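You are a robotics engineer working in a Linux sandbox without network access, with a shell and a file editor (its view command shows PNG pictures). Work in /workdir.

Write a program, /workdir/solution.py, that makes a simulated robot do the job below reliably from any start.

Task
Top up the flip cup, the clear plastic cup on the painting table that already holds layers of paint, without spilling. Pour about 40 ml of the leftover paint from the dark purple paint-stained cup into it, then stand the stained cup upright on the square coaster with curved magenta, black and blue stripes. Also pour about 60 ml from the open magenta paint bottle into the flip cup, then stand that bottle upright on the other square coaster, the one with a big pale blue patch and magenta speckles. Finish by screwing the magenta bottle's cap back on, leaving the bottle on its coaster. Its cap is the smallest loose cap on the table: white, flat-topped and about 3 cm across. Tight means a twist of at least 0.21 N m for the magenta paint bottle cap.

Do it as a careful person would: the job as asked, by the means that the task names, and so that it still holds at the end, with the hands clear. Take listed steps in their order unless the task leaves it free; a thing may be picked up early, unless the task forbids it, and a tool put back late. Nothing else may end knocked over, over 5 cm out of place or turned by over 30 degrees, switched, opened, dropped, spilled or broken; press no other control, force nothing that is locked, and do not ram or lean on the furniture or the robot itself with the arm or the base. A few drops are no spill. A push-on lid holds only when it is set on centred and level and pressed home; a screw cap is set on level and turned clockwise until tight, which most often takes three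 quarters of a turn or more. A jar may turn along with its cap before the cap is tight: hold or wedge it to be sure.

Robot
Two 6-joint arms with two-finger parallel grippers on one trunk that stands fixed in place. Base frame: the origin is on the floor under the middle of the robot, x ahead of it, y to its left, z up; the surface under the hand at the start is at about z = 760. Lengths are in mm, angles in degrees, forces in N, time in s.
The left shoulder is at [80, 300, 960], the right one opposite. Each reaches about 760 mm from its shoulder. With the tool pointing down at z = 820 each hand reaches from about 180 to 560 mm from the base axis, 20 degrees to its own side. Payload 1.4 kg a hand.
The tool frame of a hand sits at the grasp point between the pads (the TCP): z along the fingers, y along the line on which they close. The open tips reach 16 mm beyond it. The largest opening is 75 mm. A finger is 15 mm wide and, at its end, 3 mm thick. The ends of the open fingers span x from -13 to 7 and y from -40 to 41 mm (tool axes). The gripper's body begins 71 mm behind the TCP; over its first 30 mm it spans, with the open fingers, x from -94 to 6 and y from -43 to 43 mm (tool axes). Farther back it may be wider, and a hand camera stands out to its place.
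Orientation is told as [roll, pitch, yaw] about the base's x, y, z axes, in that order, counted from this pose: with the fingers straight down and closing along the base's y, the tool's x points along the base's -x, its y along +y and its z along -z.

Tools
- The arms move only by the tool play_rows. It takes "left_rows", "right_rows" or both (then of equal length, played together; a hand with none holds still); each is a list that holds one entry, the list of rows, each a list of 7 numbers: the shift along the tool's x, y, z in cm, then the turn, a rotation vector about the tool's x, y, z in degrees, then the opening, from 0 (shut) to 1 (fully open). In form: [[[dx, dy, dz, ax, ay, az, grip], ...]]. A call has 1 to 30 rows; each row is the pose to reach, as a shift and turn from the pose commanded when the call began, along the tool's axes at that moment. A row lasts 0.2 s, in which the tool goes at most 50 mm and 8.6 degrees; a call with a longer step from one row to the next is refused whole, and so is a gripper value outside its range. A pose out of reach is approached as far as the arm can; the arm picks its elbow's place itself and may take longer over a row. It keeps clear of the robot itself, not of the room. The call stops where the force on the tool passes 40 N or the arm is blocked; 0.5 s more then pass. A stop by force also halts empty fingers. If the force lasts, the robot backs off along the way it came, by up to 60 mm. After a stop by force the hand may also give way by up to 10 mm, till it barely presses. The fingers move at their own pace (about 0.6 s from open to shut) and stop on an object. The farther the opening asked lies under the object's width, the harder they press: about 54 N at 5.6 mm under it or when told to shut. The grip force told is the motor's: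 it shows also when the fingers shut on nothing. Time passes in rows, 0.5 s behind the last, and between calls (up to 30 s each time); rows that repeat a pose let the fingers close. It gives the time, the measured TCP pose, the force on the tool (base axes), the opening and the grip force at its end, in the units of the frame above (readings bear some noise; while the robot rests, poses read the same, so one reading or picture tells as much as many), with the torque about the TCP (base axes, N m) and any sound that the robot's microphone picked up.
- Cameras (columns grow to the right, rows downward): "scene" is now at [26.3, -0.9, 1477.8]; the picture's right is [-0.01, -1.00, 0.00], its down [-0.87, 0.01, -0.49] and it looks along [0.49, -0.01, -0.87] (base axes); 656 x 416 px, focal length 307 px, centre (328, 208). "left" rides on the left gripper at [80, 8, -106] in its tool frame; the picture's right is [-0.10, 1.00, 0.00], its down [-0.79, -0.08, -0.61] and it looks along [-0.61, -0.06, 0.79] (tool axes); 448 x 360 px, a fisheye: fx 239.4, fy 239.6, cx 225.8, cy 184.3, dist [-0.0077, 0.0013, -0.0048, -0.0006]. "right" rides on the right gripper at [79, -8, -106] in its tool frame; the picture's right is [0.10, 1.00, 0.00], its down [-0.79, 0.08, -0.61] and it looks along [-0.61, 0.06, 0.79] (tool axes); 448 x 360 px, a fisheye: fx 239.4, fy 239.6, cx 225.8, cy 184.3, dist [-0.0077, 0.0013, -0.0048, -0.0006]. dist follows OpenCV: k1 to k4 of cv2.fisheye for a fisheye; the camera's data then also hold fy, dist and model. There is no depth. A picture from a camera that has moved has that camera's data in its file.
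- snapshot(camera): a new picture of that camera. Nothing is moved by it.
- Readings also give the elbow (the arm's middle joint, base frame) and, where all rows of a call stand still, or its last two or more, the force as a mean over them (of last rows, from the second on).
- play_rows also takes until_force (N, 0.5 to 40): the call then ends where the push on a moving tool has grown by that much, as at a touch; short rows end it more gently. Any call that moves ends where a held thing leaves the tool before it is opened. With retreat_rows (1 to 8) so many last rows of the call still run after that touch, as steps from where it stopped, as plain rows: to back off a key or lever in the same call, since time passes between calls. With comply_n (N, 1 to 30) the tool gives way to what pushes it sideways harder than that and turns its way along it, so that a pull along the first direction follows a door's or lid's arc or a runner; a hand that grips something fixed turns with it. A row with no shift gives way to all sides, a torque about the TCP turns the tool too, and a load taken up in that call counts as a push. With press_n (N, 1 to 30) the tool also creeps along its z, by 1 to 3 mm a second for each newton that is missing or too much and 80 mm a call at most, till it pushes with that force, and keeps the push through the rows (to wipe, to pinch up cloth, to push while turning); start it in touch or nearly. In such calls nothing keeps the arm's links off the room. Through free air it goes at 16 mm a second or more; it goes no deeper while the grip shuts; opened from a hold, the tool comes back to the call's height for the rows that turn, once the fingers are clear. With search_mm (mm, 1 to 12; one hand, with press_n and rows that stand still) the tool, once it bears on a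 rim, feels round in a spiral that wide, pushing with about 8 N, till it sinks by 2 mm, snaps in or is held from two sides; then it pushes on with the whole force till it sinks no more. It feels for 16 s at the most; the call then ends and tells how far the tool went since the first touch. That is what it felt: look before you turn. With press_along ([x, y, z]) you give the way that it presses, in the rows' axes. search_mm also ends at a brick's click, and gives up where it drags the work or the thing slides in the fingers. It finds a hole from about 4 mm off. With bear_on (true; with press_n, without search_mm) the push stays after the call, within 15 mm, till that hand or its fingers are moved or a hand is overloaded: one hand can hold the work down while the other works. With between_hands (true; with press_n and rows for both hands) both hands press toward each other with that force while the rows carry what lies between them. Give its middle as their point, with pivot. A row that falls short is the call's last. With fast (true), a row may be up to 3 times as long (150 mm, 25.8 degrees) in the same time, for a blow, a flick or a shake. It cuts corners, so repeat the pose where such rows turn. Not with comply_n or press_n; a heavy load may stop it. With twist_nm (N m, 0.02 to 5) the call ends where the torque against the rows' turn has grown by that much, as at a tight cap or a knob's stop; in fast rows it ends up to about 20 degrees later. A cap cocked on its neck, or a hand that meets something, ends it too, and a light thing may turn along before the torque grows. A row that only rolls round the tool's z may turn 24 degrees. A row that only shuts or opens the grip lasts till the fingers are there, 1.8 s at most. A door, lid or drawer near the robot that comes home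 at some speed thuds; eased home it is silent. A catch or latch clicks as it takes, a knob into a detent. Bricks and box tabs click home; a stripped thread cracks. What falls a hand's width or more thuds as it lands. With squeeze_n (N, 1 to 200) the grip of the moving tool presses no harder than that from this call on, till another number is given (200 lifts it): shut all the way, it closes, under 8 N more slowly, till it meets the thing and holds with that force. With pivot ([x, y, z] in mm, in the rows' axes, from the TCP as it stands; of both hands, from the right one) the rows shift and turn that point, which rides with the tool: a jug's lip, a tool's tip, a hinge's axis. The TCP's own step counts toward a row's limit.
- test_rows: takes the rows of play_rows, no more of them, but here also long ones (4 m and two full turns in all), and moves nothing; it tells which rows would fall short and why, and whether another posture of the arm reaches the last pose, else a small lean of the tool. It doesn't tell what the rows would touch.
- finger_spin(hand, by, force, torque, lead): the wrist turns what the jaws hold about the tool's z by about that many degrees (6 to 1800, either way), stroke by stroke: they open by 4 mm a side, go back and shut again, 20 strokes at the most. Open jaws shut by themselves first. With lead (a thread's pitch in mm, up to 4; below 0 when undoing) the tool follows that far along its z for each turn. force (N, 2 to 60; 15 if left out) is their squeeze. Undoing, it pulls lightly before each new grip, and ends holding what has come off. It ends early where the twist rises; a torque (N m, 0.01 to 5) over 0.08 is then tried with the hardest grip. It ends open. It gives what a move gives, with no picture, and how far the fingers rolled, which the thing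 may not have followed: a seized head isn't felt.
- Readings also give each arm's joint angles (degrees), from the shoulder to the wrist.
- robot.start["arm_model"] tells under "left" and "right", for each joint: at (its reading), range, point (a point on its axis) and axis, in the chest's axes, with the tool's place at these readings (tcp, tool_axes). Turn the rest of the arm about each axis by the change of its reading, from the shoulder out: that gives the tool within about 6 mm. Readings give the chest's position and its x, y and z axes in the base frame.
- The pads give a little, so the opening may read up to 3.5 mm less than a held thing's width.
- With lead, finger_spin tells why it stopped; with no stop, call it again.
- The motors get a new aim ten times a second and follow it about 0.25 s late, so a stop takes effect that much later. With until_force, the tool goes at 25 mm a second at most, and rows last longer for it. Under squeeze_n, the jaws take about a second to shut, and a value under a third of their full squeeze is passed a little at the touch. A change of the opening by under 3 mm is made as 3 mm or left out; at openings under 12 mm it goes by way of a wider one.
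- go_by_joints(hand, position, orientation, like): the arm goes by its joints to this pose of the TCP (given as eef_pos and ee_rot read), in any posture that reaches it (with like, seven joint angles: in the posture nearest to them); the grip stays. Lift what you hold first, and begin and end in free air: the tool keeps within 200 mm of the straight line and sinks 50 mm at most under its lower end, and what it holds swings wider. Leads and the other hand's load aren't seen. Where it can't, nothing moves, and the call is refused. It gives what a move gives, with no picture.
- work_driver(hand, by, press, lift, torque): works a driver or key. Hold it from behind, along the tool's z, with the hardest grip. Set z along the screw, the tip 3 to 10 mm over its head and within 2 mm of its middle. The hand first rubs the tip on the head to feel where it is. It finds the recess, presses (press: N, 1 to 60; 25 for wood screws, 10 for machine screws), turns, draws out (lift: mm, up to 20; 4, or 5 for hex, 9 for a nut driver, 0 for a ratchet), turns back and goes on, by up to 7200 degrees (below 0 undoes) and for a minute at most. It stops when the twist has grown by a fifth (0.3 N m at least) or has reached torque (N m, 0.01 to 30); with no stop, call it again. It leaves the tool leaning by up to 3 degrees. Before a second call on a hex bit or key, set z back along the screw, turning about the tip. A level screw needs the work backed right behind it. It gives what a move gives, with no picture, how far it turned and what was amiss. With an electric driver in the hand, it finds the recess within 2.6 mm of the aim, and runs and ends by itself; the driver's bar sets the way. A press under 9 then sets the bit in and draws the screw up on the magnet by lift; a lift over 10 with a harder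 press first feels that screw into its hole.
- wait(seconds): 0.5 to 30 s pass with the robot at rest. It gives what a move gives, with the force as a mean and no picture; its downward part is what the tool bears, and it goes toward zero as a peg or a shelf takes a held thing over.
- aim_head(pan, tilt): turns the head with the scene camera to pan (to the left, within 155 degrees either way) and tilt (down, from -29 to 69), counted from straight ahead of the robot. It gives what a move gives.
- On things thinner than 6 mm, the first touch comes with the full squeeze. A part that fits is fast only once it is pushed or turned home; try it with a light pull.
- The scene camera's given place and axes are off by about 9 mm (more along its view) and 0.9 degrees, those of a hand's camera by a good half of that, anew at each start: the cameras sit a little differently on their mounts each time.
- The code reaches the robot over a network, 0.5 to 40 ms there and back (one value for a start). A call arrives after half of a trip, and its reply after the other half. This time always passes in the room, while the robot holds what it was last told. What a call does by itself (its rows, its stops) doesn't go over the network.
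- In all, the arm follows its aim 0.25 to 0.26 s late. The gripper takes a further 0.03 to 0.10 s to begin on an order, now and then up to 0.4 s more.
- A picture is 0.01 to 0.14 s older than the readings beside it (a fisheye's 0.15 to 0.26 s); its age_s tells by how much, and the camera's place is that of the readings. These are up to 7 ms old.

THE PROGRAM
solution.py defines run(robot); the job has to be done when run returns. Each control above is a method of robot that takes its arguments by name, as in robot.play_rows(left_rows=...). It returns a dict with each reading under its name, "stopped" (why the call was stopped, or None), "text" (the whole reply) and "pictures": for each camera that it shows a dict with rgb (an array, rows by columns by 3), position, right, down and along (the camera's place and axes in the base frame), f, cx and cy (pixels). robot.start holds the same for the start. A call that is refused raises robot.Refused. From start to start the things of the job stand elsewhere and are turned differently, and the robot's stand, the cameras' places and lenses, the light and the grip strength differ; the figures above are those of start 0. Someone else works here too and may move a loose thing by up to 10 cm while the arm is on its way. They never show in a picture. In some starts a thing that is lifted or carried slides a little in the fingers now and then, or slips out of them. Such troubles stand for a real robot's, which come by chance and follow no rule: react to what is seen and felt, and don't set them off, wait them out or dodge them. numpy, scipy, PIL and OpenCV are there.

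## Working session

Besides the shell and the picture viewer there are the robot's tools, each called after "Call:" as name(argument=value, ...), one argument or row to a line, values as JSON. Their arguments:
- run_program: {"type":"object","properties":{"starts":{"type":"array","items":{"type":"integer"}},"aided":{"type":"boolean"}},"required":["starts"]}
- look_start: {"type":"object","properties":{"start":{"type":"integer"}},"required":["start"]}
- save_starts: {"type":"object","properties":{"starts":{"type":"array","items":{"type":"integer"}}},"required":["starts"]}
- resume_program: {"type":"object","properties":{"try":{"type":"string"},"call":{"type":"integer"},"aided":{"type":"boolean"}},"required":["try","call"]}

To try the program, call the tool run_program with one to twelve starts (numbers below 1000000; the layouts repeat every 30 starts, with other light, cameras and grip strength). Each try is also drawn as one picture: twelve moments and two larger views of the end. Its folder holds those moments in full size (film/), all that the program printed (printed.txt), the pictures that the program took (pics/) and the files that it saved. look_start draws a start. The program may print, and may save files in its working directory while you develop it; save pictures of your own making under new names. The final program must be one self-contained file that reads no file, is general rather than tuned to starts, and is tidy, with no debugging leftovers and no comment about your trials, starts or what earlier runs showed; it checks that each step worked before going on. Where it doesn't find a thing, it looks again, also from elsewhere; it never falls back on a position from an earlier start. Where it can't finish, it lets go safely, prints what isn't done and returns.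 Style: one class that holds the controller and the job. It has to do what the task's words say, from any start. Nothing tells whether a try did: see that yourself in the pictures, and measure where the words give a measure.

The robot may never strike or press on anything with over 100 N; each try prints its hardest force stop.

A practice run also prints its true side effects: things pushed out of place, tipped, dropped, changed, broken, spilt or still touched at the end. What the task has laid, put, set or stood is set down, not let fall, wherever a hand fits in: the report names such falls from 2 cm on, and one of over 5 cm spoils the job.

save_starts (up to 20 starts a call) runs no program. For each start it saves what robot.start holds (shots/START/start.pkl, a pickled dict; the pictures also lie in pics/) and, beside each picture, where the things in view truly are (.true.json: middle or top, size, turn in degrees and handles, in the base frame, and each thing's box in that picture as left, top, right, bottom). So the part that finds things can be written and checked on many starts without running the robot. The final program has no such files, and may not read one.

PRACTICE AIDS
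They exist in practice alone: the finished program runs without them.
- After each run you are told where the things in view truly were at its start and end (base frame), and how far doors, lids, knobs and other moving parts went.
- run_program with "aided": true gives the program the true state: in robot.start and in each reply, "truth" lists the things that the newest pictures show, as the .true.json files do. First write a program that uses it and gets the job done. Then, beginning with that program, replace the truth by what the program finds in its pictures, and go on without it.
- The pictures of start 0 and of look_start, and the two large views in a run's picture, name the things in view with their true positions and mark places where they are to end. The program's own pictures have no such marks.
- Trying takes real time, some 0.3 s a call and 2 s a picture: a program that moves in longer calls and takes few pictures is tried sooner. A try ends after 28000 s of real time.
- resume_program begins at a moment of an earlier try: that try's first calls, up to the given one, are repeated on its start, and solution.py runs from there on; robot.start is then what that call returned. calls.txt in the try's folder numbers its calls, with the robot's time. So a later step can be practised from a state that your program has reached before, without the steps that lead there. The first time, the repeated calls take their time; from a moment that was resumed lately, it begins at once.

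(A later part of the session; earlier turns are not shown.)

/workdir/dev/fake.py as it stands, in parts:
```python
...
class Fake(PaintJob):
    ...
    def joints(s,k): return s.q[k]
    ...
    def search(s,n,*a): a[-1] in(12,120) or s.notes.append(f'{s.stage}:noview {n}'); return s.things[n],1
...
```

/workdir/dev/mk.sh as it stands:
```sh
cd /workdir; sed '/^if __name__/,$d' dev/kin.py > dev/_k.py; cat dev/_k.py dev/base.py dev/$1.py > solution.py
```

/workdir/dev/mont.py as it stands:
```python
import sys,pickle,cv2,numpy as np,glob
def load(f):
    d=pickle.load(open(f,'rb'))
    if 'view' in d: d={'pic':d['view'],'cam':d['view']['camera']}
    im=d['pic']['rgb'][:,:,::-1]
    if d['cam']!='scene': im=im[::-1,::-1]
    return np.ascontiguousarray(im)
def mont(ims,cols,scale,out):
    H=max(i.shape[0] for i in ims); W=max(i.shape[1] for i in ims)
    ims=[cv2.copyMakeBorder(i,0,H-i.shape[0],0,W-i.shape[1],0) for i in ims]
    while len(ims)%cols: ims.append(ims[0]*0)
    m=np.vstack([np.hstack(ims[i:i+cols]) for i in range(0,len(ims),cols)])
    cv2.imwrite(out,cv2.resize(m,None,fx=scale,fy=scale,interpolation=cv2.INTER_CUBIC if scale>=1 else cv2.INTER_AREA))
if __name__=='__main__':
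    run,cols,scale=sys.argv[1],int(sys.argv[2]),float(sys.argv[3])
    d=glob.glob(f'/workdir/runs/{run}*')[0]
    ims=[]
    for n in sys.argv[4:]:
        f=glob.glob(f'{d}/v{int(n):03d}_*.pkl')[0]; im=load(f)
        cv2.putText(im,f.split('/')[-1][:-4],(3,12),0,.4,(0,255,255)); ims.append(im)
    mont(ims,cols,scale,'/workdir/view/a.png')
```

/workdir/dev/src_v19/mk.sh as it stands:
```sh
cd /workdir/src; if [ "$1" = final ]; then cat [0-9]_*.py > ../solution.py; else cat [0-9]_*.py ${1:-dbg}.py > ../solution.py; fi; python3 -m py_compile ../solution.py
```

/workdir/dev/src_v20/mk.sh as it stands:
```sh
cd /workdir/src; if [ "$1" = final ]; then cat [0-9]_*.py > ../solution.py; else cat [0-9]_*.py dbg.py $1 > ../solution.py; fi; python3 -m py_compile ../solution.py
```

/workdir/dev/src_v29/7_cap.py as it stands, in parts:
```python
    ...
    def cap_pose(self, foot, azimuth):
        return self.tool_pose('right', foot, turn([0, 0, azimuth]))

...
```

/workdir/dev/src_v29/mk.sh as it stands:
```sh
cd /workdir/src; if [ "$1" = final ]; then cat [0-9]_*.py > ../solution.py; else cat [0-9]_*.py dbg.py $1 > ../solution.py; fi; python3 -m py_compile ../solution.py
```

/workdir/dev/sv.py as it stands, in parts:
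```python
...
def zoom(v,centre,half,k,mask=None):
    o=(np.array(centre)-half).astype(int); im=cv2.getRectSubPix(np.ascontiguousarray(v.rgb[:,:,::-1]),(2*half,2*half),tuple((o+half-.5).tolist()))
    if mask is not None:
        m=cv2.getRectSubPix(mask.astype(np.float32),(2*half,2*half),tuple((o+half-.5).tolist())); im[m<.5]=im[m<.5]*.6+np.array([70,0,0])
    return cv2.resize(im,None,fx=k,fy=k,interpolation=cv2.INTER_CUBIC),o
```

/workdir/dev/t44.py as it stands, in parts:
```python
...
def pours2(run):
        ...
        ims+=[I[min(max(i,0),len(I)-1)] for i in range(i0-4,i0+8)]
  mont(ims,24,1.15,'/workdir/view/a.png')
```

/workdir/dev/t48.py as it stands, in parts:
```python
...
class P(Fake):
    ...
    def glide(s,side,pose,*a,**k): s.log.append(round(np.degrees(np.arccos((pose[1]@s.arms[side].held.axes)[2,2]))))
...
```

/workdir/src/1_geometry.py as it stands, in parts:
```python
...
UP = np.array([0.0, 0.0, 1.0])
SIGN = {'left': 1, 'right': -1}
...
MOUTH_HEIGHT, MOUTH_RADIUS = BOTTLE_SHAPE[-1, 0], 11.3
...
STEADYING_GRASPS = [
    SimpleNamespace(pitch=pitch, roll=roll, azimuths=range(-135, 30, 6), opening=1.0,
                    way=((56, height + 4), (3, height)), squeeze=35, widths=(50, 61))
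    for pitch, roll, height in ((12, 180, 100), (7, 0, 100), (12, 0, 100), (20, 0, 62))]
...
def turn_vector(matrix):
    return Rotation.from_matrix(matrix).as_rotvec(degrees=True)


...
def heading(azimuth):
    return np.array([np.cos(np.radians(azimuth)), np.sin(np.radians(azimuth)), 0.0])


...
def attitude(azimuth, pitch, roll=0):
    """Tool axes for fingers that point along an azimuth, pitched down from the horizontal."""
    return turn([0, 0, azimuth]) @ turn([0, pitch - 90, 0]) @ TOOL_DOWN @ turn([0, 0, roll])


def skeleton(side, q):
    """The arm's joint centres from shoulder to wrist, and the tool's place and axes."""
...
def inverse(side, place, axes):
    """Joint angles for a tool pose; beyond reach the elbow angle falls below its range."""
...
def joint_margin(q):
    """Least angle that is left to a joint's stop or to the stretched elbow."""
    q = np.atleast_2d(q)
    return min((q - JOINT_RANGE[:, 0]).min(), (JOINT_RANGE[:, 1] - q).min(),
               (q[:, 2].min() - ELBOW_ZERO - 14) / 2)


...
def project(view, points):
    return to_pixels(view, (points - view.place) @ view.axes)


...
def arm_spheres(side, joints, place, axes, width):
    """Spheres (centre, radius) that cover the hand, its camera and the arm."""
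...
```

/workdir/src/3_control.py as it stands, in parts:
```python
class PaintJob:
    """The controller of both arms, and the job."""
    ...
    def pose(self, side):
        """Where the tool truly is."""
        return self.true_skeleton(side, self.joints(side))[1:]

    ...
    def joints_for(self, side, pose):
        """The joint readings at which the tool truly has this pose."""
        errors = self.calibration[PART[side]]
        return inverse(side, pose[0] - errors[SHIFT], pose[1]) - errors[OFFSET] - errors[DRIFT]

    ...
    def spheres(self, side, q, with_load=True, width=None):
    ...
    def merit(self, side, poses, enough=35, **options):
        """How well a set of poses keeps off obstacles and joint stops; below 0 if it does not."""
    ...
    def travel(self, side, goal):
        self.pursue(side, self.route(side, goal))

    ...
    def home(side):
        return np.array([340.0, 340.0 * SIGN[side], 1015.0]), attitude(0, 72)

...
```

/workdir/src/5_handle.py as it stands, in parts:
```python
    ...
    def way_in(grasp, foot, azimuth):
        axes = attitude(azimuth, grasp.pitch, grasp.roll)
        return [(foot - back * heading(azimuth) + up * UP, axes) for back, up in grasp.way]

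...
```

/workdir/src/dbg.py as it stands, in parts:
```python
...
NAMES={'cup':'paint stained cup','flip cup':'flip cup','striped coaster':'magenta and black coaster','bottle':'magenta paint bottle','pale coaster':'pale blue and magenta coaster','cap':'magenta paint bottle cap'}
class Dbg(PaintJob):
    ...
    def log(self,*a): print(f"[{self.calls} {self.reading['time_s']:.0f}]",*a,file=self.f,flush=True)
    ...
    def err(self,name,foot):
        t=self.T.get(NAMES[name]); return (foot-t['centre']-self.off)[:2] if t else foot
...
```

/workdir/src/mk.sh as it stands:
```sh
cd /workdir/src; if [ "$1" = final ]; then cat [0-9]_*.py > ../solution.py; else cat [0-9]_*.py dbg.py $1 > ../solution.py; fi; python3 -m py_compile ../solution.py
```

```bash
cd /workdir/dev; export OMP_NUM_THREADS=1; cat > t65.py <<'E'
from t44 import *
ims=[]
f,v0,V=pours2('031_start14')[1]
for v in [v0]+[V[i] for i in (0,5,6,8,10,12,13)]:
    im,o=zoom(v,project(v0,f+120*UP),70,2.4); cv2.putText(im,'%.0f'%getattr(v,'tilt',0),(3,12),0,.5,(0,255,255)); ims.append(im[::-1,::-1] if 0 else im)
mont(ims,4,1,'/workdir/view/a.png')
E
python3 t65.py; for r in 8 2 4; do echo $r; awk '/== dose/{printf "\n"} /  pour /{gsub(/[\[\]]/," "); printf "%d:%.1f/%.1f%s ", $9,$5,$8,($7>0?"*":"")}' ../runs/031_start$r/log.txt; echo; done;  awk '/== dose/{printf "\n"} /  pour /{gsub(/[\[\]]/," "); printf "%d:%.1f/%.1f%s ", $9,$5,$8,($7>0?"*":"")}' ../runs/031_start14/log.txt
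```

```text
8

60:58.1/0.0 61:58.0/0.0 63:58.0/0.0 66:58.0/0.0 68:58.0/0.0 69:58.0/0.0 72:58.0/0.0 73:58.0/0.0 76:58.0/0.0 78:58.0/0.0 80:58.0/0.0 82:58.4/0.0* 84:59.7/0.0* 84:60.8/0.0 84:62.2/0.0 84:63.3/0.0 84:63.5/0.0 86:63.8/0.0 87:64.7/0.0 87:64.7/0.0 88:65.7/0.0 90:65.9/0.0 91:66.8/0.0* 60:67.3/0.0* 
55:67.3/0.0 56:67.4/0.0 58:67.4/0.0 60:67.4/0.0 62:67.4/0.0 65:67.5/0.0 66:67.5/0.0 68:67.6/0.0 71:67.5/0.0 72:67.5/0.0 75:67.6/0.0 76:67.4/0.0 79:67.4/0.0 81:67.4/0.2 83:67.4/0.0 84:67.5/0.2 87:67.5/0.0 88:67.4/0.8* 90:67.4/1.4* 91:67.5/4.4* 91:67.5/6.4* 91:67.6/8.8 91:67.6/10.2 91:67.6/11.4 91:67.6/11.4 92:67.5/12.6 93:73.1/11.0* 93:76.0/16.8* 54:84.7/16.8* 
2

60:57.0/0.0 62:57.0/0.0 63:57.0/0.0 65:57.0/0.0 68:57.0/0.0 70:57.0/0.0 71:57.0/0.0 74:57.1/0.0 76:57.0/0.0 78:57.0/0.0 79:57.1/0.0 82:58.7/0.0* 83:59.7/0.0 83:61.6/0.0 83:62.6/0.0 83:63.4/0.0 83:63.5/0.0 85:64.3/0.0 86:64.5/0.0 87:65.2/0.0 60:66.2/0.0* 
54:68.3/0.2 57:68.3/0.2 58:68.3/0.2 60:68.2/0.2 63:68.2/0.2 64:68.3/0.2 66:68.3/0.2 69:68.3/0.2 71:68.3/0.2 73:68.3/0.2 75:68.4/0.2 76:68.3/0.2 78:68.4/0.2 81:68.4/0.2 83:68.4/0.4 85:68.4/0.4* 86:70.2/2.2* 86:72.4/4.2* 86:73.6/6.0* 86:74.9/7.0* 86:75.2/8.0* 86:76.3/8.6* 87:76.7/8.6* 88:77.7/10.0* 88:77.1/10.8* 88:78.9/12.0* 88:80.3/12.0* 89:80.9/13.4* 89:81.7/14.0* 55:82.7/14.0* 
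4

60:57.3/0.0 61:57.4/0.0 63:57.4/0.0 66:57.4/0.0 68:57.4/0.0 69:57.4/0.0 72:57.4/0.0 73:57.4/0.0 76:57.4/0.0 77:57.4/0.0 80:57.4/0.0 82:57.4/0.0 84:56.8/0.0 86:58.2/0.0* 88:60.3/0.0 88:61.8/0.0 88:63.0/0.0 88:64.1/0.0 88:64.4/0.0 88:64.4/0.0 90:65.1/0.0 90:65.2/0.0 92:65.5/0.0 60:67.0/0.0 
55:68.0/0.0 56:68.0/0.0 59:68.0/0.0 60:68.0/0.0 63:68.0/0.0 64:68.0/0.0 67:68.0/0.0 69:68.0/0.0 70:68.0/0.0 72:68.0/0.0 75:68.0/0.0 76:68.0/0.0 79:68.1/0.0 81:68.0/0.2 83:68.0/0.0 85:68.0/0.0 86:68.0/0.0 89:68.1/0.4* 91:68.1/1.6* 91:68.1/3.2* 91:68.1/5.2 91:68.1/6.4* 91:68.1/7.2* 92:68.1/7.0* 92:68.1/8.4 93:68.2/9.0* 93:68.3/10.2* 93:68.5/11.2 93:68.3/11.6 94:68.3/11.6* 94:68.2/12.4* 95:68.2/13.0* 95:68.3/13.0* 96:68.2/14.0* 54:68.1/14.8 

59:58.7/0.0 62:58.7/0.0 64:58.7/0.0 65:58.6/0.0 67:58.7/0.0 70:58.7/0.0 71:58.6/0.0 74:58.6/0.0 75:58.6/0.0 78:58.6/0.0 80:58.6/0.0 82:57.9/0.0 83:59.0/0.0* 86:60.5/0.0* 86:62.9/0.0* 86:63.8/0.0* 86:64.3/0.0 87:65.3/0.0 88:65.5/0.0* 89:65.7/0.0* 89:66.4/0.0* 90:66.8/0.0* 60:67.8/0.0* 
55:67.7/0.0 56:67.7/0.0 58:67.8/0.2 61:67.8/0.0 63:67.8/0.0 65:67.8/0.0 67:67.9/0.0* 68:67.9/0.2* 69:67.9/0.2* 70:67.9/0.0* 72:67.9/0.0 73:67.9/0.0 73:68.0/0.0* 73:67.9/0.0* 55:67.9/0.0 
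```

View /workdir/view/a.png

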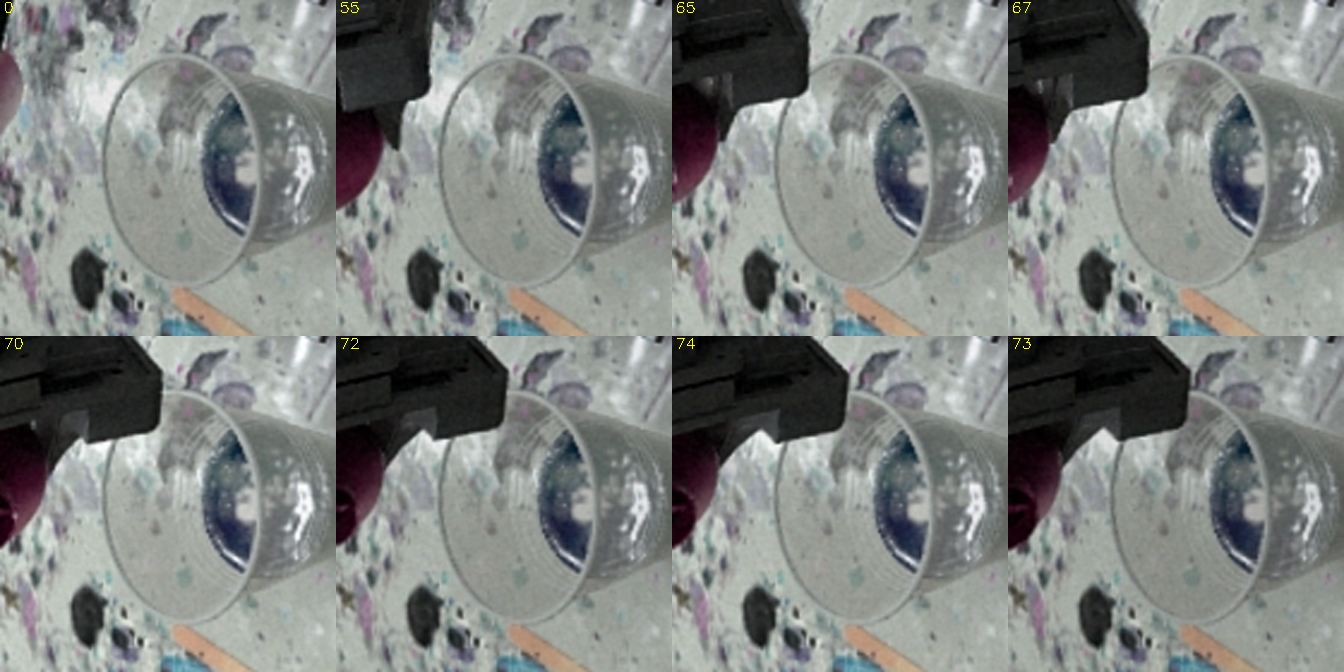

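```bash
cd /workdir/dev; export OMP_NUM_THREADS=1; grep -l test_rows *.py; grep -rh "test_rows" ../runs/*/printed.txt ../runs/*/log.txt 2>/dev/null | head -3 | cut -c1-600; cat > t66.py <<'E'
from sv import *
for run in ('031_start14','031_start4','031_start8','031_start2','020_start4'):
  for f in sorted(glob.glob(f'../runs/{run}/state*_seat_cap.pkl')):
    j=PaintJob.__new__(PaintJob); vars(j).update(pickle.load(open(f,'rb')))
    mouth=j.things['bottle']+MOUTH_HEIGHT*UP; holder=j.spheres('left',j.joints('left')); out=[]
    for az in np.arange(-40,116,8):
        P=[j.cap_pose(mouth+r*UP,az) for r in (-13,34)]; Q=[j.joints_for('right',p) for p in P]
        S=j.spheres('right',Q[0],width=44); D=np.linalg.norm(S[:,None,:3]-holder[:,:3],axis=-1)-S[:,None,3]-holder[:,3]; a,b=np.unravel_index(D.argmin(),D.shape)
        out.append(f"{az}:{j.merit('right',P,20,ignore=['bottle'],other=holder,width=44):.1f}/{D.min():.0f}({a},{b})")
    print(run,f[-16:-13],j.joints('left').round(),' '.join(out))
E
python3 t66.py; grep -h "would meet" ../runs/031_start4/log.txt ../runs/020_start4/log.txt | cut -c1-200; grep "swivel" ../runs/031_start4/log.txt | cut -c1-60
```

```text
031_start14 311 [ 63.  41. 114. -39. 134.  22.] -40:0.1/12(0,5) -32:0.3/14(0,5) -24:0.5/17(0,5) -16:0.5/18(51,5) -8:0.5/17(6,11) 0:0.4/15(6,11) 8:0.2/13(6,11) 16:-0.8/11(6,11) 24:-1.9/10(6,11) 32:-2.3/10(6,11) 40:-2.0/10(6,11) 48:-1.1/11(6,11) 56:0.1/12(6,11) 64:-1.3/11(6,13) 72:-2.6/9(6,13) 80:-3.2/9(6,13) 88:-3.1/9(6,13) 96:-2.2/10(6,13) 104:-0.7/11(6,13) 112:-0.6/11(6,5)
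031_start14 501 [ 63.  41. 113. -37. 135.  22.] -40:0.4/15(0,5) -32:0.5/17(0,5) -24:0.5/17(47,11) -16:0.5/18(47,11) -8:0.5/17(46,11) 0:0.5/17(6,11) 8:0.4/15(6,11) 16:0.3/14(6,11) 24:0.2/13(6,11) 32:0.1/12(6,11) 40:0.1/12(6,11) 48:0.2/13(6,11) 56:0.3/14(6,13) 64:0.1/12(6,13) 72:-0.9/11(6,13) 80:-1.5/11(6,13) 88:-1.4/11(6,13) 96:-0.6/11(6,13) 104:0.2/13(6,13) 112:0.2/15(6,13)
031_start14 662 [ 64.  41. 114. -38. 135.  22.] -40:0.4/16(0,5) -32:0.6/18(0,5) -24:0.6/19(51,5) -16:0.6/20(51,5) -8:0.6/19(50,5) 0:0.6/19(50,5) 8:0.5/18(6,11) 16:0.4/16(6,11) 24:0.4/15(6,11) 32:0.4/15(6,11) 40:0.4/15(6,11) 48:0.4/16(6,11) 56:0.4/16(6,13) 64:0.3/14(6,13) 72:0.2/13(6,13) 80:0.2/13(6,13) 88:0.2/13(6,13) 96:0.3/14(6,13) 104:0.3/15(6,13) 112:0.2/16(6,5)
031_start4 402 [ 54.  38. 125. -55. 154.  15.] -40:-116.0/12(1,5) -32:-110.8/12(1,5) -24:-101.0/13(1,5) -16:0.2/15(1,5) -8:0.4/17(1,5) 0:0.5/19(3,5) 8:0.7/22(3,5) 16:0.7/21(9,11) 24:0.6/19(7,11) 32:0.5/17(7,11) 40:0.4/15(7,11) 48:0.3/14(7,11) 56:0.3/14(7,11) 64:0.4/15(7,11) 72:0.4/16(7,11) 80:0.5/18(7,11) 88:0.5/19(9,5) 96:0.3/16(7,5) 104:0.0/14(7,5) 112:-109.5/13(7,5)
031_start8 362 [ 46.  41. 122. -62.  89.   2.] -40:0.5/23(9,11) -32:0.6/21(7,11) -24:0.5/18(7,11) -16:0.4/16(7,11) -8:0.3/14(7,11) 0:0.3/14(7,11) 8:0.3/14(7,11) 16:0.4/15(7,11) 24:0.5/17(7,11) 32:0.6/19(7,11) 40:0.6/19(7,5) 48:0.5/17(7,5) 56:0.4/15(7,5) 64:0.3/14(7,5) 72:0.3/14(7,5) 80:0.3/14(7,5) 88:0.4/16(7,5) 96:0.3/18(7,5) 104:-100.2/19(6,4) 112:-105.6/20(8,5)
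031_start2 353 [ 24.  52. 100.  14.  10. 105.] -40:0.3/21(9,26) -32:0.6/23(9,26) -24:0.8/26(9,26) -16:0.9/29(9,26) -8:1.0/33(10,26) 0:1.0/32(10,26) 8:1.0/31(10,26) 16:1.0/31(10,26) 24:1.0/33(10,26) 32:1.0/35(10,26) 40:1.0/37(10,26) 48:1.0/41(10,26) 56:1.0/43(11,26) 64:1.0/46(11,26) 72:1.0/50(11,26) 80:1.0/47(5,26) 88:1.0/44(5,26) 96:1.0/41(4,26) 104:1.0/38(4,26) 112:0.8/35(4,26)
020_start4 314 [ 55.  38. 126. -55. 154.  15.] -40:-116.7/14(1,5) -32:-111.7/14(1,5) -24:-101.2/14(1,5) -16:0.2/16(1,5) -8:0.4/18(1,5) 0:0.6/21(1,5) 8:0.7/23(3,5) 16:0.7/22(9,11) 24:0.6/19(7,11) 32:0.5/17(7,11) 40:0.4/15(7,11) 48:0.3/14(7,11) 56:0.3/14(7,11) 64:0.3/14(7,11) 72:0.4/16(7,11) 80:0.5/18(7,11) 88:0.5/20(7,5) 96:0.4/17(7,5) 104:0.2/15(7,5) 112:-103.5/14(7,5)
[445 459] >> play_rows ['right hand out of reach, approached as far as the arm can: row 13 (row 13: the arm would meet the other arm; short by 3.0 mm and 7.0 degrees)']
[452 473] >> play_rows ['right hand out of reach, approached as far as the arm can: row 13 (row 13: the arm would meet the other arm; short by 3.0 mm and 7.0 degrees)']
[459 487] >> play_rows ['right hand out of reach, approached as far as the arm can: row 13 (row 13: the arm would meet the other arm; short by 2.0 mm and 7.0 degrees)']
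[466 502] >> play_rows ['right hand out of reach, approached as far as the arm can: row 13 (row 13: the arm would meet the other arm; short by 2.0 mm and 7.0 degrees)']
[473 516] >> play_rows ['right hand out of reach, approached as far as the arm can: row 13 (row 13: the arm would meet the other arm; short by 2.0 mm and 7.0 degrees)']
[425 478] >> play_rows ['right hand out of reach, approached as far as the arm can: row 15 (row 15: the arm would meet the other arm; short by 6.0 mm and 5.0 degrees)']
[432 492] >> play_rows ['right hand out of reach, approached as far as the arm can: row 15 (row 15: the arm would meet the other arm; short by 6.0 mm and 5.0 degrees)']
[439 507] >> play_rows ['right hand out of reach, approached as far as the arm can: row 15 (row 15: the arm would meet the other arm; short by 6.0 mm and 5.0 degrees)']
[446 522] >> play_rows ['right hand out of reach, approached as far as the arm can: row 15 (row 15: the arm would meet the other arm; short by 6.0 mm and 5.0 degrees)']
[446 460]   swivel 8 46.5 True [ 1.  -0.2 -0.1] [3.8, 2.6, 1
[449 466]   swivel 88 -47.0 False [0.2 0.8 3.9] [-9.9, -5.8,
[453 474]   swivel 8 46.4 True [ 0.6 -0.8  1.3] [2.6, 1.6, 0
[456 480]   swivel 88 -46.4 False [-2.6  0.9  1.9] [-9.4, -6
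[460 489]   swivel 8 46.5 True [1.2 0.2 0.6] [4.1, 1.7, 1.2]
[463 494]   swivel 88 -46.6 False [-3.3  0.7  2.7] [-5.6, -3
[467 503]   swivel 8 46.5 True [1.8 0.2 0.5] [4.0, 3.5, 1.0]
[470 509]   swivel 88 -46.9 False [-2.5  1.8  3.2] [-10.2, -
[474 518]   swivel 8 46.8 True [1.7 0.2 0.1] [5.4, 3.1, 3.0]
[477 523]   swivel 88 -46.8 False [-0.5  1.1  4.7] [-5.2, -3
[481 531]   swivel 8 26.0 True [ 0.3  0.7 -0.6] [-1.4, -0.8,
```

```bash
cd /workdir; cat > src/exp.py <<'E'
def experiment(j):
    for side in SIGN:
        place, axes = j.pose(side); j.glide(side, (place + 100 * UP, axes), 1.0); j.travel(side, j.home(side))
    T={t['name']:t for t in j.robot.start['truth']}
    foot=np.r_[T[NAMES['pale coaster']]['centre'][:2],767.]; mouth=foot+MOUTH_HEIGHT*UP
    def row(side,pose):
        place,axes=j.arms[side].aim
        return np.r_[axes.T@(pose[0]-place)/10,turn_vector(axes.T@pose[1]),1.0].tolist()
    def cap(az,rise): return mouth+(rise+21)*UP-4*heading(az),attitude(az,65)
    out=[]; first=True
    for g in STEADYING_GRASPS:
        for az in range(-135,30,12):
            L=j.way_in(g,foot,az)[-1]
            if joint_margin(j.joints_for('left',L))<2: continue
            A=[a for a in range(104,-41,-8) if joint_margin(j.joints_for('right',cap(a,-13)))>2]
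            R=[cap(A[0],120)]+[cap(a,-13) for a in A]
            t=time.time()
            try: r=j.robot.test_rows(left_rows=[[row('left',L)]*len(R)],right_rows=[[row('right',p) for p in R]])
            except Exception as e: j.log('refused',e); continue
            if first: j.log({k:str(v)[:300] for k,v in r.items()}); first=False
            j.log(g.pitch,g.roll,az,A,round(time.time()-t,1),r['text'][:900]); out.append((g,az,A,L,R,r['text']))
    pickle.dump(out,open('tests.pkl','wb'))
E
sh src/mk.sh exp.py
```

```text
(no output)
```

Call:
run_program(
  starts=[14,4,8,16],
  aided=true,
)

```text
start 14: the program ran to its end; ended at 8 s after 45 calls; force stops 0; side effects: none; picture: runs/032_start14/film.png
truly, at the start (base frame, mm): paint stained cup middle [492.0, 154.0, 822.0], turned -105.0 degrees; flip cup middle [522.0, -23.0, 822.0], turned 110.0 degrees; magenta and black coaster middle [338.0, 24.0, 763.0], turned 5.0 degrees; magenta paint bottle middle [568.0, -212.0, 845.0], turned -37.0 degrees; pale blue and magenta coaster middle [392.0, -115.0, 763.0], turned 86.0 degrees; magenta paint bottle cap middle [420.0, -210.0, 768.0], turned -90.0 degrees; plastic riser middle [718.0, 376.0, 791.0], turned -90.0 degrees; purple coated stir stick middle [700.0, -450.0, 761.0], turned -4.0 degrees; clean stir stick middle [696.0, -480.0, 761.0], turned -1.0 degrees; clean stir stick middle [692.0, -510.0, 761.0], turned 2.0 degrees; orange stained stir stick middle [668.0, -44.0, 761.0], turned -85.0 degrees; plastic riser middle [739.0, -56.0, 791.0], turned -90.0 degrees
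truly, at the end (base frame, mm): paint stained cup middle [492.0, 154.0, 822.0], turned -105.0 degrees; flip cup middle [522.0, -23.0, 822.0], turned 110.0 degrees; magenta and black coaster middle [338.0, 24.0, 763.0], turned 5.0 degrees; magenta paint bottle middle [568.0, -212.0, 845.0], turned -37.0 degrees; pale blue and magenta coaster middle [392.0, -115.0, 763.0], turned 86.0 degrees; magenta paint bottle cap middle [420.0, -210.0, 768.0], turned -90.0 degrees; plastic riser middle [718.0, 376.0, 791.0], turned -90.0 degrees

start 4: the program ran to its end; ended at 8 s after 40 calls; force stops 0; side effects: none; picture: runs/032_start4/film.png
truly, at the start (base frame, mm): paint stained cup middle [565.0, 228.0, 822.0], turned 94.0 degrees; flip cup middle [634.0, 45.0, 822.0], turned 94.0 degrees; magenta and black coaster middle [403.0, 173.0, 763.0], turned 149.0 degrees; magenta paint bottle middle [624.0, -224.0, 845.0], turned -123.0 degrees; pale blue and magenta coaster middle [434.0, 15.0, 763.0], turned -169.0 degrees; magenta paint bottle cap middle [470.0, -160.0, 768.0], turned -90.0 degrees; purple coated stir stick middle [750.0, -400.0, 761.0], turned -4.0 degrees; clean stir stick middle [746.0, -430.0, 761.0], turned -1.0 degrees; clean stir stick middle [742.0, -460.0, 761.0], turned 2.0 degrees; plastic riser middle [768.0, 426.0, 791.0], turned -90.0 degrees
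truly, at the end (base frame, mm): paint stained cup middle [565.0, 228.0, 822.0], turned 94.0 degrees; flip cup middle [634.0, 45.0, 822.0], turned 94.0 degrees; magenta and black coaster middle [403.0, 173.0, 763.0], turned 149.0 degrees; magenta paint bottle middle [624.0, -224.0, 845.0], turned -123.0 degrees; pale blue and magenta coaster middle [434.0, 15.0, 763.0], turned -169.0 degrees; magenta paint bottle cap middle [470.0, -160.0, 768.0], turned -90.0 degrees

start 8: the program ran to its end; ended at 8 s after 41 calls; force stops 0; side effects: none; picture: runs/032_start8/film.png
truly, at the start (base frame, mm): paint stained cup middle [530.0, 185.0, 822.0], turned -176.0 degrees; flip cup middle [561.0, -50.0, 822.0], turned 60.0 degrees; magenta and black coaster middle [385.0, 105.0, 763.0], turned 21.0 degrees; magenta paint bottle middle [647.0, -307.0, 845.0], turned -89.0 degrees; pale blue and magenta coaster middle [424.0, -112.0, 763.0], turned -99.0 degrees; magenta paint bottle cap middle [420.0, -210.0, 768.0], turned -90.0 degrees; plastic riser middle [718.0, 376.0, 791.0], turned -90.0 degrees; purple coated stir stick middle [700.0, -450.0, 761.0], turned -4.0 degrees; clean stir stick middle [696.0, -480.0, 761.0], turned -1.0 degrees; clean stir stick middle [692.0, -510.0, 761.0], turned 2.0 degrees; orange stained stir stick middle [668.0, -44.0, 761.0], turned -85.0 degrees; plastic riser middle [739.0, -56.0, 791.0], turned -90.0 degrees
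truly, at the end (base frame, mm): paint stained cup middle [530.0, 185.0, 822.0], turned -176.0 degrees; flip cup middle [561.0, -50.0, 822.0], turned 60.0 degrees; magenta and black coaster middle [385.0, 105.0, 763.0], turned 21.0 degrees; magenta paint bottle middle [647.0, -307.0, 845.0], turned -89.0 degrees; pale blue and magenta coaster middle [424.0, -112.0, 763.0], turned -99.0 degrees; magenta paint bottle cap middle [420.0, -210.0, 768.0], turned -90.0 degrees; plastic riser middle [718.0, 376.0, 791.0], turned -90.0 degrees

start 16: the program ran to its end; ended at 8 s after 37 calls; force stops 0; side effects: none; picture: runs/032_start16/film.png
truly, at the start (base frame, mm): paint stained cup middle [459.0, 246.0, 822.0], turned 150.0 degrees; flip cup middle [546.0, 118.0, 822.0], turned 84.0 degrees; magenta and black coaster middle [315.0, 233.0, 763.0], turned 115.0 degrees; magenta paint bottle middle [525.0, -139.0, 845.0], turned -63.0 degrees; pale blue and magenta coaster middle [352.0, 37.0, 763.0], turned -144.0 degrees; magenta paint bottle cap middle [370.0, -110.0, 768.0], turned -90.0 degrees; purple coated stir stick middle [650.0, -350.0, 761.0], turned -4.0 degrees; clean stir stick middle [646.0, -380.0, 761.0], turned -1.0 degrees; clean stir stick middle [642.0, -410.0, 761.0], turned 2.0 degrees; plastic riser middle [668.0, 476.0, 791.0], turned -90.0 degrees; orange stained stir stick middle [618.0, 56.0, 761.0], turned -85.0 degrees; plastic riser middle [689.0, 44.0, 791.0], turned -90.0 degrees
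truly, at the end (base frame, mm): paint stained cup middle [459.0, 246.0, 822.0], turned 150.0 degrees; flip cup middle [546.0, 118.0, 822.0], turned 84.0 degrees; magenta and black coaster middle [315.0, 233.0, 763.0], turned 115.0 degrees; magenta paint bottle middle [525.0, -139.0, 845.0], turned -63.0 degrees; pale blue and magenta coaster middle [352.0, 37.0, 763.0], turned -144.0 degrees; magenta paint bottle cap middle [370.0, -110.0, 768.0], turned -90.0 degrees; clean stir stick middle [646.0, -380.0, 761.0], turned -1.0 degrees; clean stir stick middle [642.0, -410.0, 761.0], turned 2.0 degrees; purple coated stir stick middle [650.0, -350.0, 761.0], turned -4.0 degrees; plastic riser middle [668.0, 476.0, 791.0], turned -90.0 degrees
```

```bash
cd /workdir; head -c 5000 runs/032_start4/log.txt
```

```text
[4 7] {'stopped': 'None', 'text': 'right hand would fall short: row 1, 2 (row 1: joint 4 at its end (1 is at the shoulder); short by 94.0 mm and 26.0 degrees; another posture of the arm reaches the last pose)', 'right hand would fall short': 'row 1, 2 (row 1: joint 4 at its end (1 is at the shoulder); short by 94.0 mm and 26.0 degrees; another posture of the arm reaches the last pose)', 'truth': "[{'name': 'paint stained cup', 'centre': [565.0, 228.0, 822.0], 'size': [92.0, 89.0, 124.0], 'yaw': 94.0, 'tilt': 0, 'foot_top_z': [760.0, 884.0]}, {'name': 'flip cup', 'centre': [634.0, 45.0, 822.0], 'size': [92.0, 89.0, 124.0], 'yaw': 94.0, 'tilt': 0, 'foot_top_z': [760.0, 884.0]}, {'name': 'magen", 'pictures': '{}'}
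[4 7] 12 180 -111 [104, 96, 88, 80, 72, 64, 56, 48, 40, 32, 24, 16, 8, 0, -8, -16, -24, -32] 0.2 right hand would fall short: row 1, 2 (row 1: joint 4 at its end (1 is at the shoulder); short by 94.0 mm and 26.0 degrees; another posture of the arm reaches the last pose)
[4 7] 7 0 -99 [104, 96, 88, 80, 72, 64, 56, 48, 40, 32, 24, 16, 8, 0, -8, -16, -24, -32] 0.3 right hand would fall short: row 1, 2 (row 1: joint 4 at its end (1 is at the shoulder); short by 94.0 mm and 26.0 degrees; another posture of the arm reaches the last pose)
[4 7] 7 0 -87 [104, 96, 88, 80, 72, 64, 56, 48, 40, 32, 24, 16, 8, 0, -8, -16, -24, -32] 0.4 right hand would fall short: row 1, 2 (row 1: joint 4 at its end (1 is at the shoulder); short by 94.0 mm and 26.0 degrees; another posture of the arm reaches the last pose)
[4 7] 7 0 -75 [104, 96, 88, 80, 72, 64, 56, 48, 40, 32, 24, 16, 8, 0, -8, -16, -24, -32] 0.3 right hand would fall short: row 1, 2 (row 1: joint 4 at its end (1 is at the shoulder); short by 94.0 mm and 26.0 degrees; another posture of the arm reaches the last pose)
[4 7] 7 0 -63 [104, 96, 88, 80, 72, 64, 56, 48, 40, 32, 24, 16, 8, 0, -8, -16, -24, -32] 0.3 right hand would fall short: row 1, 2 (row 1: joint 4 at its end (1 is at the shoulder); short by 94.0 mm and 26.0 degrees; another posture of the arm reaches the last pose)
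[4 7] 7 0 -51 [104, 96, 88, 80, 72, 64, 56, 48, 40, 32, 24, 16, 8, 0, -8, -16, -24, -32] 0.2 right hand would fall short: row 1, 2 (row 1: joint 4 at its end (1 is at the shoulder); short by 94.0 mm and 26.0 degrees; another posture of the arm reaches the last pose)
[4 7] 7 0 -39 [104, 96, 88, 80, 72, 64, 56, 48, 40, 32, 24, 16, 8, 0, -8, -16, -24, -32] 0.3 right hand would fall short: row 1, 2, 19 (row 1: joint 4 at its end (1 is at the shoulder); short by 94.0 mm and 26.0 degrees; another posture of the arm reaches the last pose)
[4 7] 7 0 -27 [104, 96, 88, 80, 72, 64, 56, 48, 40, 32, 24, 16, 8, 0, -8, -16, -24, -32] 0.4 right hand would fall short: row 1, 2, 17, 18, 19 (row 1: joint 4 at its end (1 is at the shoulder); short by 94.0 mm and 26.0 degrees; another posture of the arm reaches the last pose)
[4 7] 7 0 -15 [104, 96, 88, 80, 72, 64, 56, 48, 40, 32, 24, 16, 8, 0, -8, -16, -24, -32] 0.3 right hand would fall short: row 1, 2, 16, 17, 18, 19 (row 1: joint 4 at its end (1 is at the shoulder); short by 94.0 mm and 26.0 degrees; another posture of the arm reaches the last pose)
[4 7] 7 0 -3 [104, 96, 88, 80, 72, 64, 56, 48, 40, 32, 24, 16, 8, 0, -8, -16, -24, -32] 0.3 right hand would fall short: row 1, 2, 14, 15, 16, 17, 18, 19 (row 1: joint 4 at its end (1 is at the shoulder); short by 94.0 mm and 26.0 degrees; another posture of the arm reaches the last pose)
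[4 7] 7 0 9 [104, 96, 88, 80, 72, 64, 56, 48, 40, 32, 24, 16, 8, 0, -8, -16, -24, -32] 0.3 right hand would fall short: row 1, 2, 12, 13, 14, 15, 16, 17, 18, 19 (row 1: joint 4 at its end (1 is at the shoulder); short by 94.0 mm and 26.0 degrees; another posture of the arm reaches the last pose)
[4 7] 7 0 21 [104, 96, 88, 80, 72, 64, 56, 48, 40, 32, 24, 16, 8, 0, -8, -16, -24, -32] 0.4 right hand would fall short: row 1, 2, 10, 11, 12, 13, 14, 15, 16, 17, 18, 19 (row 1: joint 4 at its end (1 is at the shoulder); short by 94.0 mm and 26.0 degrees; another posture of the arm reaches the last pose)
[4 7] 12 0 -111 [104, 96, 88, 80, 72, 64, 56, 48, 40, 32, 24, 16, 8, 0, -8, -16, -24, -32] 0.2 right hand would fall short: row 1, 2 (row 1: joint 4 at its end (1 is at the shoulder); short by 94.0 mm and 27.0 degrees; another posture of the arm reaches the last pose)
[4 7] 12 0 -99 [104, 96, 88, 80, 72, 64, 56, 48, 40, 32, 24, 16, 8, 0, -8, -16, -24, -32] 0.2 right hand would fall short: row 1, 2 (row 1: joint 4 at its end (1 is at the shoulder); short by 94.0 mm and 26.0 degrees; another posture of the arm reaches the last pose)
[4 7] 12 0 -87 [104, 96, 88, 80, 72, 64, 56, 48, 40, 32, 24, 16, 8, 0, -8, -16, -24, -32] 0.2 right hand would fall short: row 1, 2 (row 1: joint 4 at its end (1 is at the shoulder); short by 94.0 mm and 26.0 degrees; another posture of the arm reaches the last pose)
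[4 7] 12 0 -75 [104, 96, 88, 80, 72, 64, 56, 48, 40, 32, 24, 16, 8, 0, -8, -16, -24, -32] 0.3 right hand would fall short: row 1, 2 (row 1: jo
```

```bash
cd /workdir/dev; export OMP_NUM_THREADS=1; cat > t67.py <<'E'
from sv import *
import re
X=[];Y=[];info=[]
for s in (14,4,8,16):
    line=[]
    for g,az,A,L,R,text in pickle.load(open(f'../runs/032_start{s}/tests.pkl','rb')):
        if 'left hand' in text: line.append(f'L!{g.pitch},{g.roll},{az}'); continue
        m=re.search(r'short: row ([\d, ]+)',text); bad={int(x) for x in m.group(1).split(',')} if m else set()
        B=[a for k,a in enumerate(A) if k+2 in bad and k>1]
        if B: line.append(f'p{g.pitch}r{g.roll} {az}:{min(B)}..{max(B)}')
        sl=arm_spheres('left',*skeleton('left',inverse('left',*L)),75)
        for k,a in enumerate(A):
            if k<2: continue
            sr=arm_spheres('right',*skeleton('right',inverse('right',*R[k+1])),75)
            X.append(np.linalg.norm(sr[:,None,:3]-sl[:,:3],axis=-1)-sr[:,None,3]-sl[:,3]); Y.append(k+2 in bad); info.append((s,g.pitch,g.roll,az,a))
    print(s,' | '.join(line))
X=np.array(X);Y=np.array(Y); print(X.shape,Y.mean()); res=[]
for i in range(X.shape[1]):
    for k in range(X.shape[2]):
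        d=X[:,i,k]; o=np.argsort(d); err=np.cumsum(~Y[o])+(Y.sum()-np.cumsum(Y[o])); b=err.argmin(); res.append((int(err[b]),i,k,round(d[o][b]),round(d[Y].max())))
print(sorted(res)[:12]); pickle.dump((X,Y,info),open('clash.pkl','wb'))
E
python3 t67.py
```

```text
14 L!12,180,21 | p7r0 -39:-40..-32 | p7r0 -27:-40..-16 | p7r0 -15:-40..-8 | p7r0 -3:-40..8 | p7r0 9:-40..24 | p7r0 21:-40..32 | p12r0 -51:-40..-40 | p12r0 -39:-40..-32 | p12r0 -27:-40..-16 | p12r0 -15:-40..0 | p12r0 -3:-40..16 | p12r0 9:-40..32 | p12r0 21:-40..32 | p20r0 -51:-40..-40 | p20r0 -39:-40..-24 | p20r0 -27:-40..-8 | p20r0 -15:-40..8 | p20r0 -3:-40..16 | p20r0 9:-40..32 | p20r0 21:-40..32
4 p7r0 -39:-32..-32 | p7r0 -27:-32..-16 | p7r0 -15:-32..-8 | p7r0 -3:-32..8 | p7r0 9:-32..24 | p7r0 21:-32..40 | p12r0 -39:-32..-32 | p12r0 -27:-32..-16 | p12r0 -15:-32..0 | p12r0 -3:-32..16 | p12r0 9:-32..32 | p12r0 21:-32..48 | p20r0 -39:-32..-32 | p20r0 -27:-32..-16 | p20r0 -15:-32..0 | p20r0 -3:-32..16 | p20r0 9:-32..24 | p20r0 21:-32..40
8 p7r0 -39:-40..-32 | p7r0 -27:-40..-16 | p7r0 -15:-40..-8 | p7r0 -3:-40..8 | p7r0 9:-40..24 | p7r0 21:-40..16 | p12r0 -51:-40..-40 | p12r0 -39:-40..-32 | p12r0 -27:-40..-16 | p12r0 -15:-40..0 | p12r0 -3:-40..16 | p12r0 9:-40..32 | p12r0 21:-40..40 | p20r0 -51:-40..-40 | p20r0 -39:-40..-24 | p20r0 -27:-40..-8 | p20r0 -15:-40..8 | p20r0 -3:-40..16 | p20r0 9:-40..32 | p20r0 21:-40..24
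16 p12r180 -111:-40..-32 | L!12,180,21 | p7r0 -15:-40..-8 | p7r0 -3:-40..8 | p7r0 9:-40..24 | p7r0 21:-40..24 | p12r0 -39:-40..-32 | p12r0 -27:-40..-16 | p12r0 -15:-40..0 | p12r0 -3:-40..16 | p12r0 9:-40..32 | p12r0 21:-40..24 | p20r0 -39:-40..-32 | p20r0 -27:-40..-16 | p20r0 -15:-40..8 | p20r0 -3:-40..16 | p20r0 9:-40..24 | p20r0 21:-40..24
(2429, 41, 41) 0.18690819267188144
[(48, 1, 5, 32, 178), (48, 3, 12, 50, 206), (54, 3, 21, 85, 175), (56, 3, 13, 62, 202), (57, 0, 15, 67, 145), (57, 1, 15, 68, 156), (59, 2, 5, 57, 190), (65, 3, 22, 105, 195), (66, 3, 40, 117, 203), (73, 18, 22, 104, 201), (76, 1, 12, 47, 184), (76, 3, 23, 129, 216)]
```

```bash
cd /workdir; for r in 2 4 8 14; do echo "-- $r"; grep "CHANGED\|  mark\|  hold [cb][uo]\|PRINT Tr\|>> " runs/031_start$r/log.txt | grep -v "would meet\|torque grew" | cut -c1-170; grep "  own" runs/031_start$r/log.txt | sed 's/[][]/ /g' | awk '{a=$5<0?-$5:$5; b=$6<0?-$6:$6; if(a>A)A=a; if(b>B)B=b; r=$7/$9; if(!R||r<R)R=r} END{print "max turn",A,"slide",B,"min match ratio",R}'; done; grep -B12 -A6 "PRINT Trouble" runs/031_start4/log.txt | cut -c1-170 | grep -v "^  "
```

```text
-- 2
[50 93]   mark 14 [-0.  -1.1  0.4] [0. 0. 0.] 0.72 err [0.4 1.7 0. ] tilt 0.0 0 w 66.3
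[142 161]   hold cup [66, 67] [7.5 7.2] err [-0.2 -1.9 -2.1] tilt 1.2 1 w 65.6
[180 209]   mark 76 [-2.2  0.5  2.3] [-0.1 -0.5  0. ] 0.66 err [2.9 1.1 0. ] tilt 0.0 0 w 55.8
[303 296]   hold bottle [147, 148] [7.3 5.8] err [0.1 3.1 2.7] tilt 1.2 2 w 55.4 => err [-0.7  0.3  4.6] tilt 1.6 d [-1.1 -0.  -4.1] 0.6
max turn 2.8 slide 3 min match ratio 0.611111
-- 4
[53 97]   mark 14 [-0.6 -2.   0.6] [0. 0. 0.] 0.67 err [ 0.7 -0.7  0. ] tilt 0.0 0 w 66.1
[156 176]   hold cup [72, 73] [7.6 5.5] err [ 0.3 -0.7 -7.4] tilt 0.5 2 w 63.8 => err [-0.6  3.5 -1.3] tilt 2.0 d [ 0.6 -0.  -8.6] -1.6
[189 220]   mark 81 [-4.6  0.7  1.3] [ 0.7 -1.   0.9] 0.67 err [1.7 1.9 0. ] tilt 0.0 1 w 56.3
[190 222] >> play_rows ['stopped in row 8 (right hand): the held thing left the tool; the commanded pose is now the measured one']
[191 224] PRINT Trouble in pouring from the bottle: the bottle slipped out of the fingers
[213 253]   mark 86 [-4.8 -0.   1.1] [ 0.2 -0.7  0.2] 0.66 err [ 1.1  1.1 -0. ] tilt 0.0 0 w 56.8
[350 343]   hold bottle [167, 168] [7.3 3. ] err [3.8 4.5 6.1] tilt 1.4 3 w 56.0 => err [-2.6  2.2  1.2] tilt 1.7 d [ 5.8 -0.  -3.6] -1.4
max turn 1.5 slide 4. min match ratio 0.477612
-- 8
[56 100]   mark 14 [-0.  -1.7 -1.7] [0. 0. 0.] 0.66 err [-0.8  0.3  0. ] tilt 0.0 0 w 66.1
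[153 167]   own 71 [1.2 4.2] [6.  3.  6.6] CHANGED False err [ 1.3  2.6 -1.2] tilt 1.7 2 w 64.4
[157 170]   hold cup [72, 73] [6.6 6.4] err [ 1.3  2.7 -1.2] tilt 1.7 2 w 64.4
[189 211]   mark 81 [-2.4 -0.2  0.6] [ 0.3 -1.  -0.2] 0.69 err [2.1 2.5 0. ] tilt 0.0 0 w 55.7
[306 293]   hold bottle [149, 150] [7.3 5.8] err [1.3 0.7 4.4] tilt 1.2 3 w 55.4 => err [-0.7  0.9  2.7] tilt 2.4 d [ 1.3 -0.   2. ] -2.4
max turn 1.5 slide 4.2 min match ratio 0.757576
-- 14
[51 94]   mark 14 [-3.6 -0.5  0.3] [0. 0. 0.] 0.8 err [-1.1 -0.6  0. ] tilt 0.0 0 w 64.8
[146 164]   hold cup [69, 70] [7.  5.7] err [-1.8 -5.1 -1.4] tilt 0.5 2 w 63.7 => err [-0.5 -1.5 -4.6] tilt 0.1 d [-4.6  0.  -0.3] 0.4
[181 209]   mark 79 [-2.7 -0.5  2.1] [-0.1 -1.5 -0.5] 0.6 err [3.8 2.1 0. ] tilt 0.0 0 w 56.9
[255 281]   hold bottle [117, 118] [7.3 6.5] err [ 1.9 -0.3 -4.1] tilt 1.1 1 w 56.9 => err [ 0.4 -3.5 -0.1] tilt 1.4 d [-3.  0. -5.] 0.4
[483 585] PRINT Trouble in screwing the cap on: the cap does not go onto the neck
[642 782] PRINT Trouble in screwing the cap on: the cap does not run down its thread
max turn 6.5 slide 1.2 min match ratio 0.5
RuntimeError: the bottle slipped out of the fingers

[191 224] PRINT Trouble in pouring from the bottle: the bottle slipped out of the fingers
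[192 225] == release right 52
[194 228] pursue right [ 340. -340. 1015.] [ -9.  -9. 103.  61.  87. -10.] 40
[195 232] == pour right bottle
[195 232] == take right bottle
[197 233] pursue right [ 486.2 -286.4  949.7] [  1.  10. 102.  30.  85.  -9.] 12
[200 237] search bottle [83] 15 [ 2.3 -1.2] 0.82
```

```bash
cd /workdir; for r in 14 4 2; do echo "-- $r"; grep "  own\|== dose" runs/031_start$r/log.txt | sed 's/[][]/ /g' | awk '{a=$5<0?-$5:$5; b=$6<0?-$6:$6; if(a>1.9||b>1.9||$7/$9<.66||$3=="==") print}' | cut -c1-130 | head -24; done
```

```text
-- 14
 63 113  == dose left 9.056410256410258
 142 161    own 68   6.5 -1.2   4.  3.3 8.   err  -1.5 -4.9 -1.3  tilt 0.5 2 w 63.7
 150 167    own 72  -0.8  1.    4.7 3.2 8.   err  -0.1 -2.  -4.3  tilt 0.1 2 w 63.7
 195 229  == dose right 15.384615384615385
-- 4
 70 123  == dose left 9.056410256410258
 71 123    own 21  0.  3.5   3.2 1.2 6.7  err   0.7 -2.5 -0.7  tilt 60.0 57 w 65.5
 74 124    own 23  -1.2  2.    3.3 0.9 6.7  err   1.2 -2.2 -0.   tilt 61.7 58 w 65.5
 77 125    own 25  -1.2  2.    3.7 1.  6.7  err   0.6 -3.6 -0.6  tilt 63.7 60 w 65.5
 80 126    own 27  -1.2  2.    3.9 0.9 6.7  err   0.4 -2.9  0.2  tilt 66.0 63 w 65.5
 83 127    own 29  -1.2  2.    3.8 0.8 6.7  err   0.7 -3.  -0.3  tilt 68.1 65 w 65.5
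 86 128    own 31  -1.2  2.    3.9 0.8 6.7  err   0.7 -3.2  0.   tilt 69.9 66 w 65.5
 89 129    own 33  -1.2  1.8   4.  0.7 6.7  err   1.1 -2.2 -0.8  tilt 72.2 69 w 65.5
 92 130    own 35  -1.2  2.    4.1 0.8 6.7  err   0.4 -3.   0.1  tilt 73.8 70 w 65.5
 95 131    own 37  -1.2  2.    3.9 0.6 6.7  err   1.  -2.6 -0.2  tilt 76.1 73 w 65.5
 98 132    own 39  -1.2  1.8   4.1 0.6 6.7  err   0.5 -2.8  0.4  tilt 77.9 74 w 65.5
 101 133    own 41  -1.2  1.8   4.  0.6 6.7  err   0.7 -2.8 -0.1  tilt 80.0 77 w 65.5
 104 134    own 43  -1.   1.8   3.9 0.6 6.7  err   0.2 -2.9  0.4  tilt 82.2 79 w 65.5
 107 135    own 45  -1.2  2.    4.4 0.3 6.7  err   0.3 -2.   0.1  tilt 84.0 80 w 65.5
 116 138    own 51  -1.2  1.8   4.3 0.8 6.7  err   0.2 -2.1 -0.6  tilt 88.2 85 w 65.5
 119 139    own 53  -1.5  1.8   4.3 0.7 6.7  err   0.2 -2.2 -0.5  tilt 88.2 85 w 65.5
 122 140    own 55  -1.2  2.    4.2 0.5 6.7  err   0.2 -2.2 -0.4  tilt 88.2 85 w 65.5
 125 142    own 57  -1.2  2.    4.3 0.8 6.7  err   0.1 -2.3 -0.4  tilt 88.2 85 w 65.5
 128 142    own 59  -1.2  2.    4.3 0.4 6.7  err   0.5 -2.   0.7  tilt 88.9 85 w 65.5
 131 143    own 61  -1.2  1.8   4.1 0.6 6.7  err   1.  -2.   0.1  tilt 90.3 87 w 65.2
 134 144    own 63  -1.2  1.8   3.8 0.6 6.7  err   0.9 -2.1 -0.3  tilt 90.9 87 w 65.2
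 137 145    own 65  -1.5  2.     3.7 -0.   6.7  err   0.6 -1.9  0.1  tilt 92.0 89 w 65.2
 146 160    own 69  -1.2  2.    3.8 0.9 6.7  err   1.5 -0.6 -0.3  tilt 59.7 56 w 65.2
 152 173    own 71  -0.8  3.8   3.9 0.3 6.7  err  -0.  -0.6 -6.7  tilt 0.5 2 w 63.8
-- 2
 65 114  == dose left 9.056410256410258
 138 158    own 65  -2.8  1.2   4.4 3.1 7.2  err  -0.1 -1.9 -2.1  tilt 1.2 1 w 65.6
 146 164    own 69  -2.5  1.2   4.5 3.  7.2  err  -0.3 -2.3 -2.   tilt 0.6 3 w 65.6
 199 235  == dose right 15.384615384615385
 239 248    own 110   0.5 -2.    6.9 6.6 6.6  err   2.6 -1.7  2.6  tilt 81.3 82 w 55.8
 242 249    own 112   0.2 -2.5   7.2 6.8 6.6  err   2.4 -0.9  2.5  tilt 83.2 84 w 55.8
 245 250    own 114   0. -3.   7.  6.7 6.6  err   2.4 -1.9  3.   tilt 85.0 86 w 55.8
 248 251    own 116   0.  -2.8   7.1 6.8 6.6  err   2.2 -2.5  2.6  tilt 86.9 88 w 55.8
 269 258    own 130   0. -2.   7.  6.7 6.6  err   2.1 -1.7  3.2  tilt 88.4 90 w 55.8
 272 259    own 132  -0.2 -2.    6.9 6.5 6.6  err   2.4 -1.7  2.4  tilt 88.6 90 w 55.8
 275 260    own 134  -0.2 -2.2   7.  6.5 6.6  err   2.4 -1.5  2.6  tilt 88.6 90 w 55.8
 278 262    own 136  -0.2 -2.    7.  6.6 6.6  err   2.4 -1.5  2.7  tilt 88.7 90 w 55.4
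 281 263    own 138  -0.2 -2.8   7.1 6.5 6.6  err   2.9 -1.3  3.2  tilt 89.3 91 w 55.4
 284 263    own 140   0.  -2.2   7.1 6.7 6.6  err   2.9 -1.1  2.8  tilt 89.8 91 w 55.4
```

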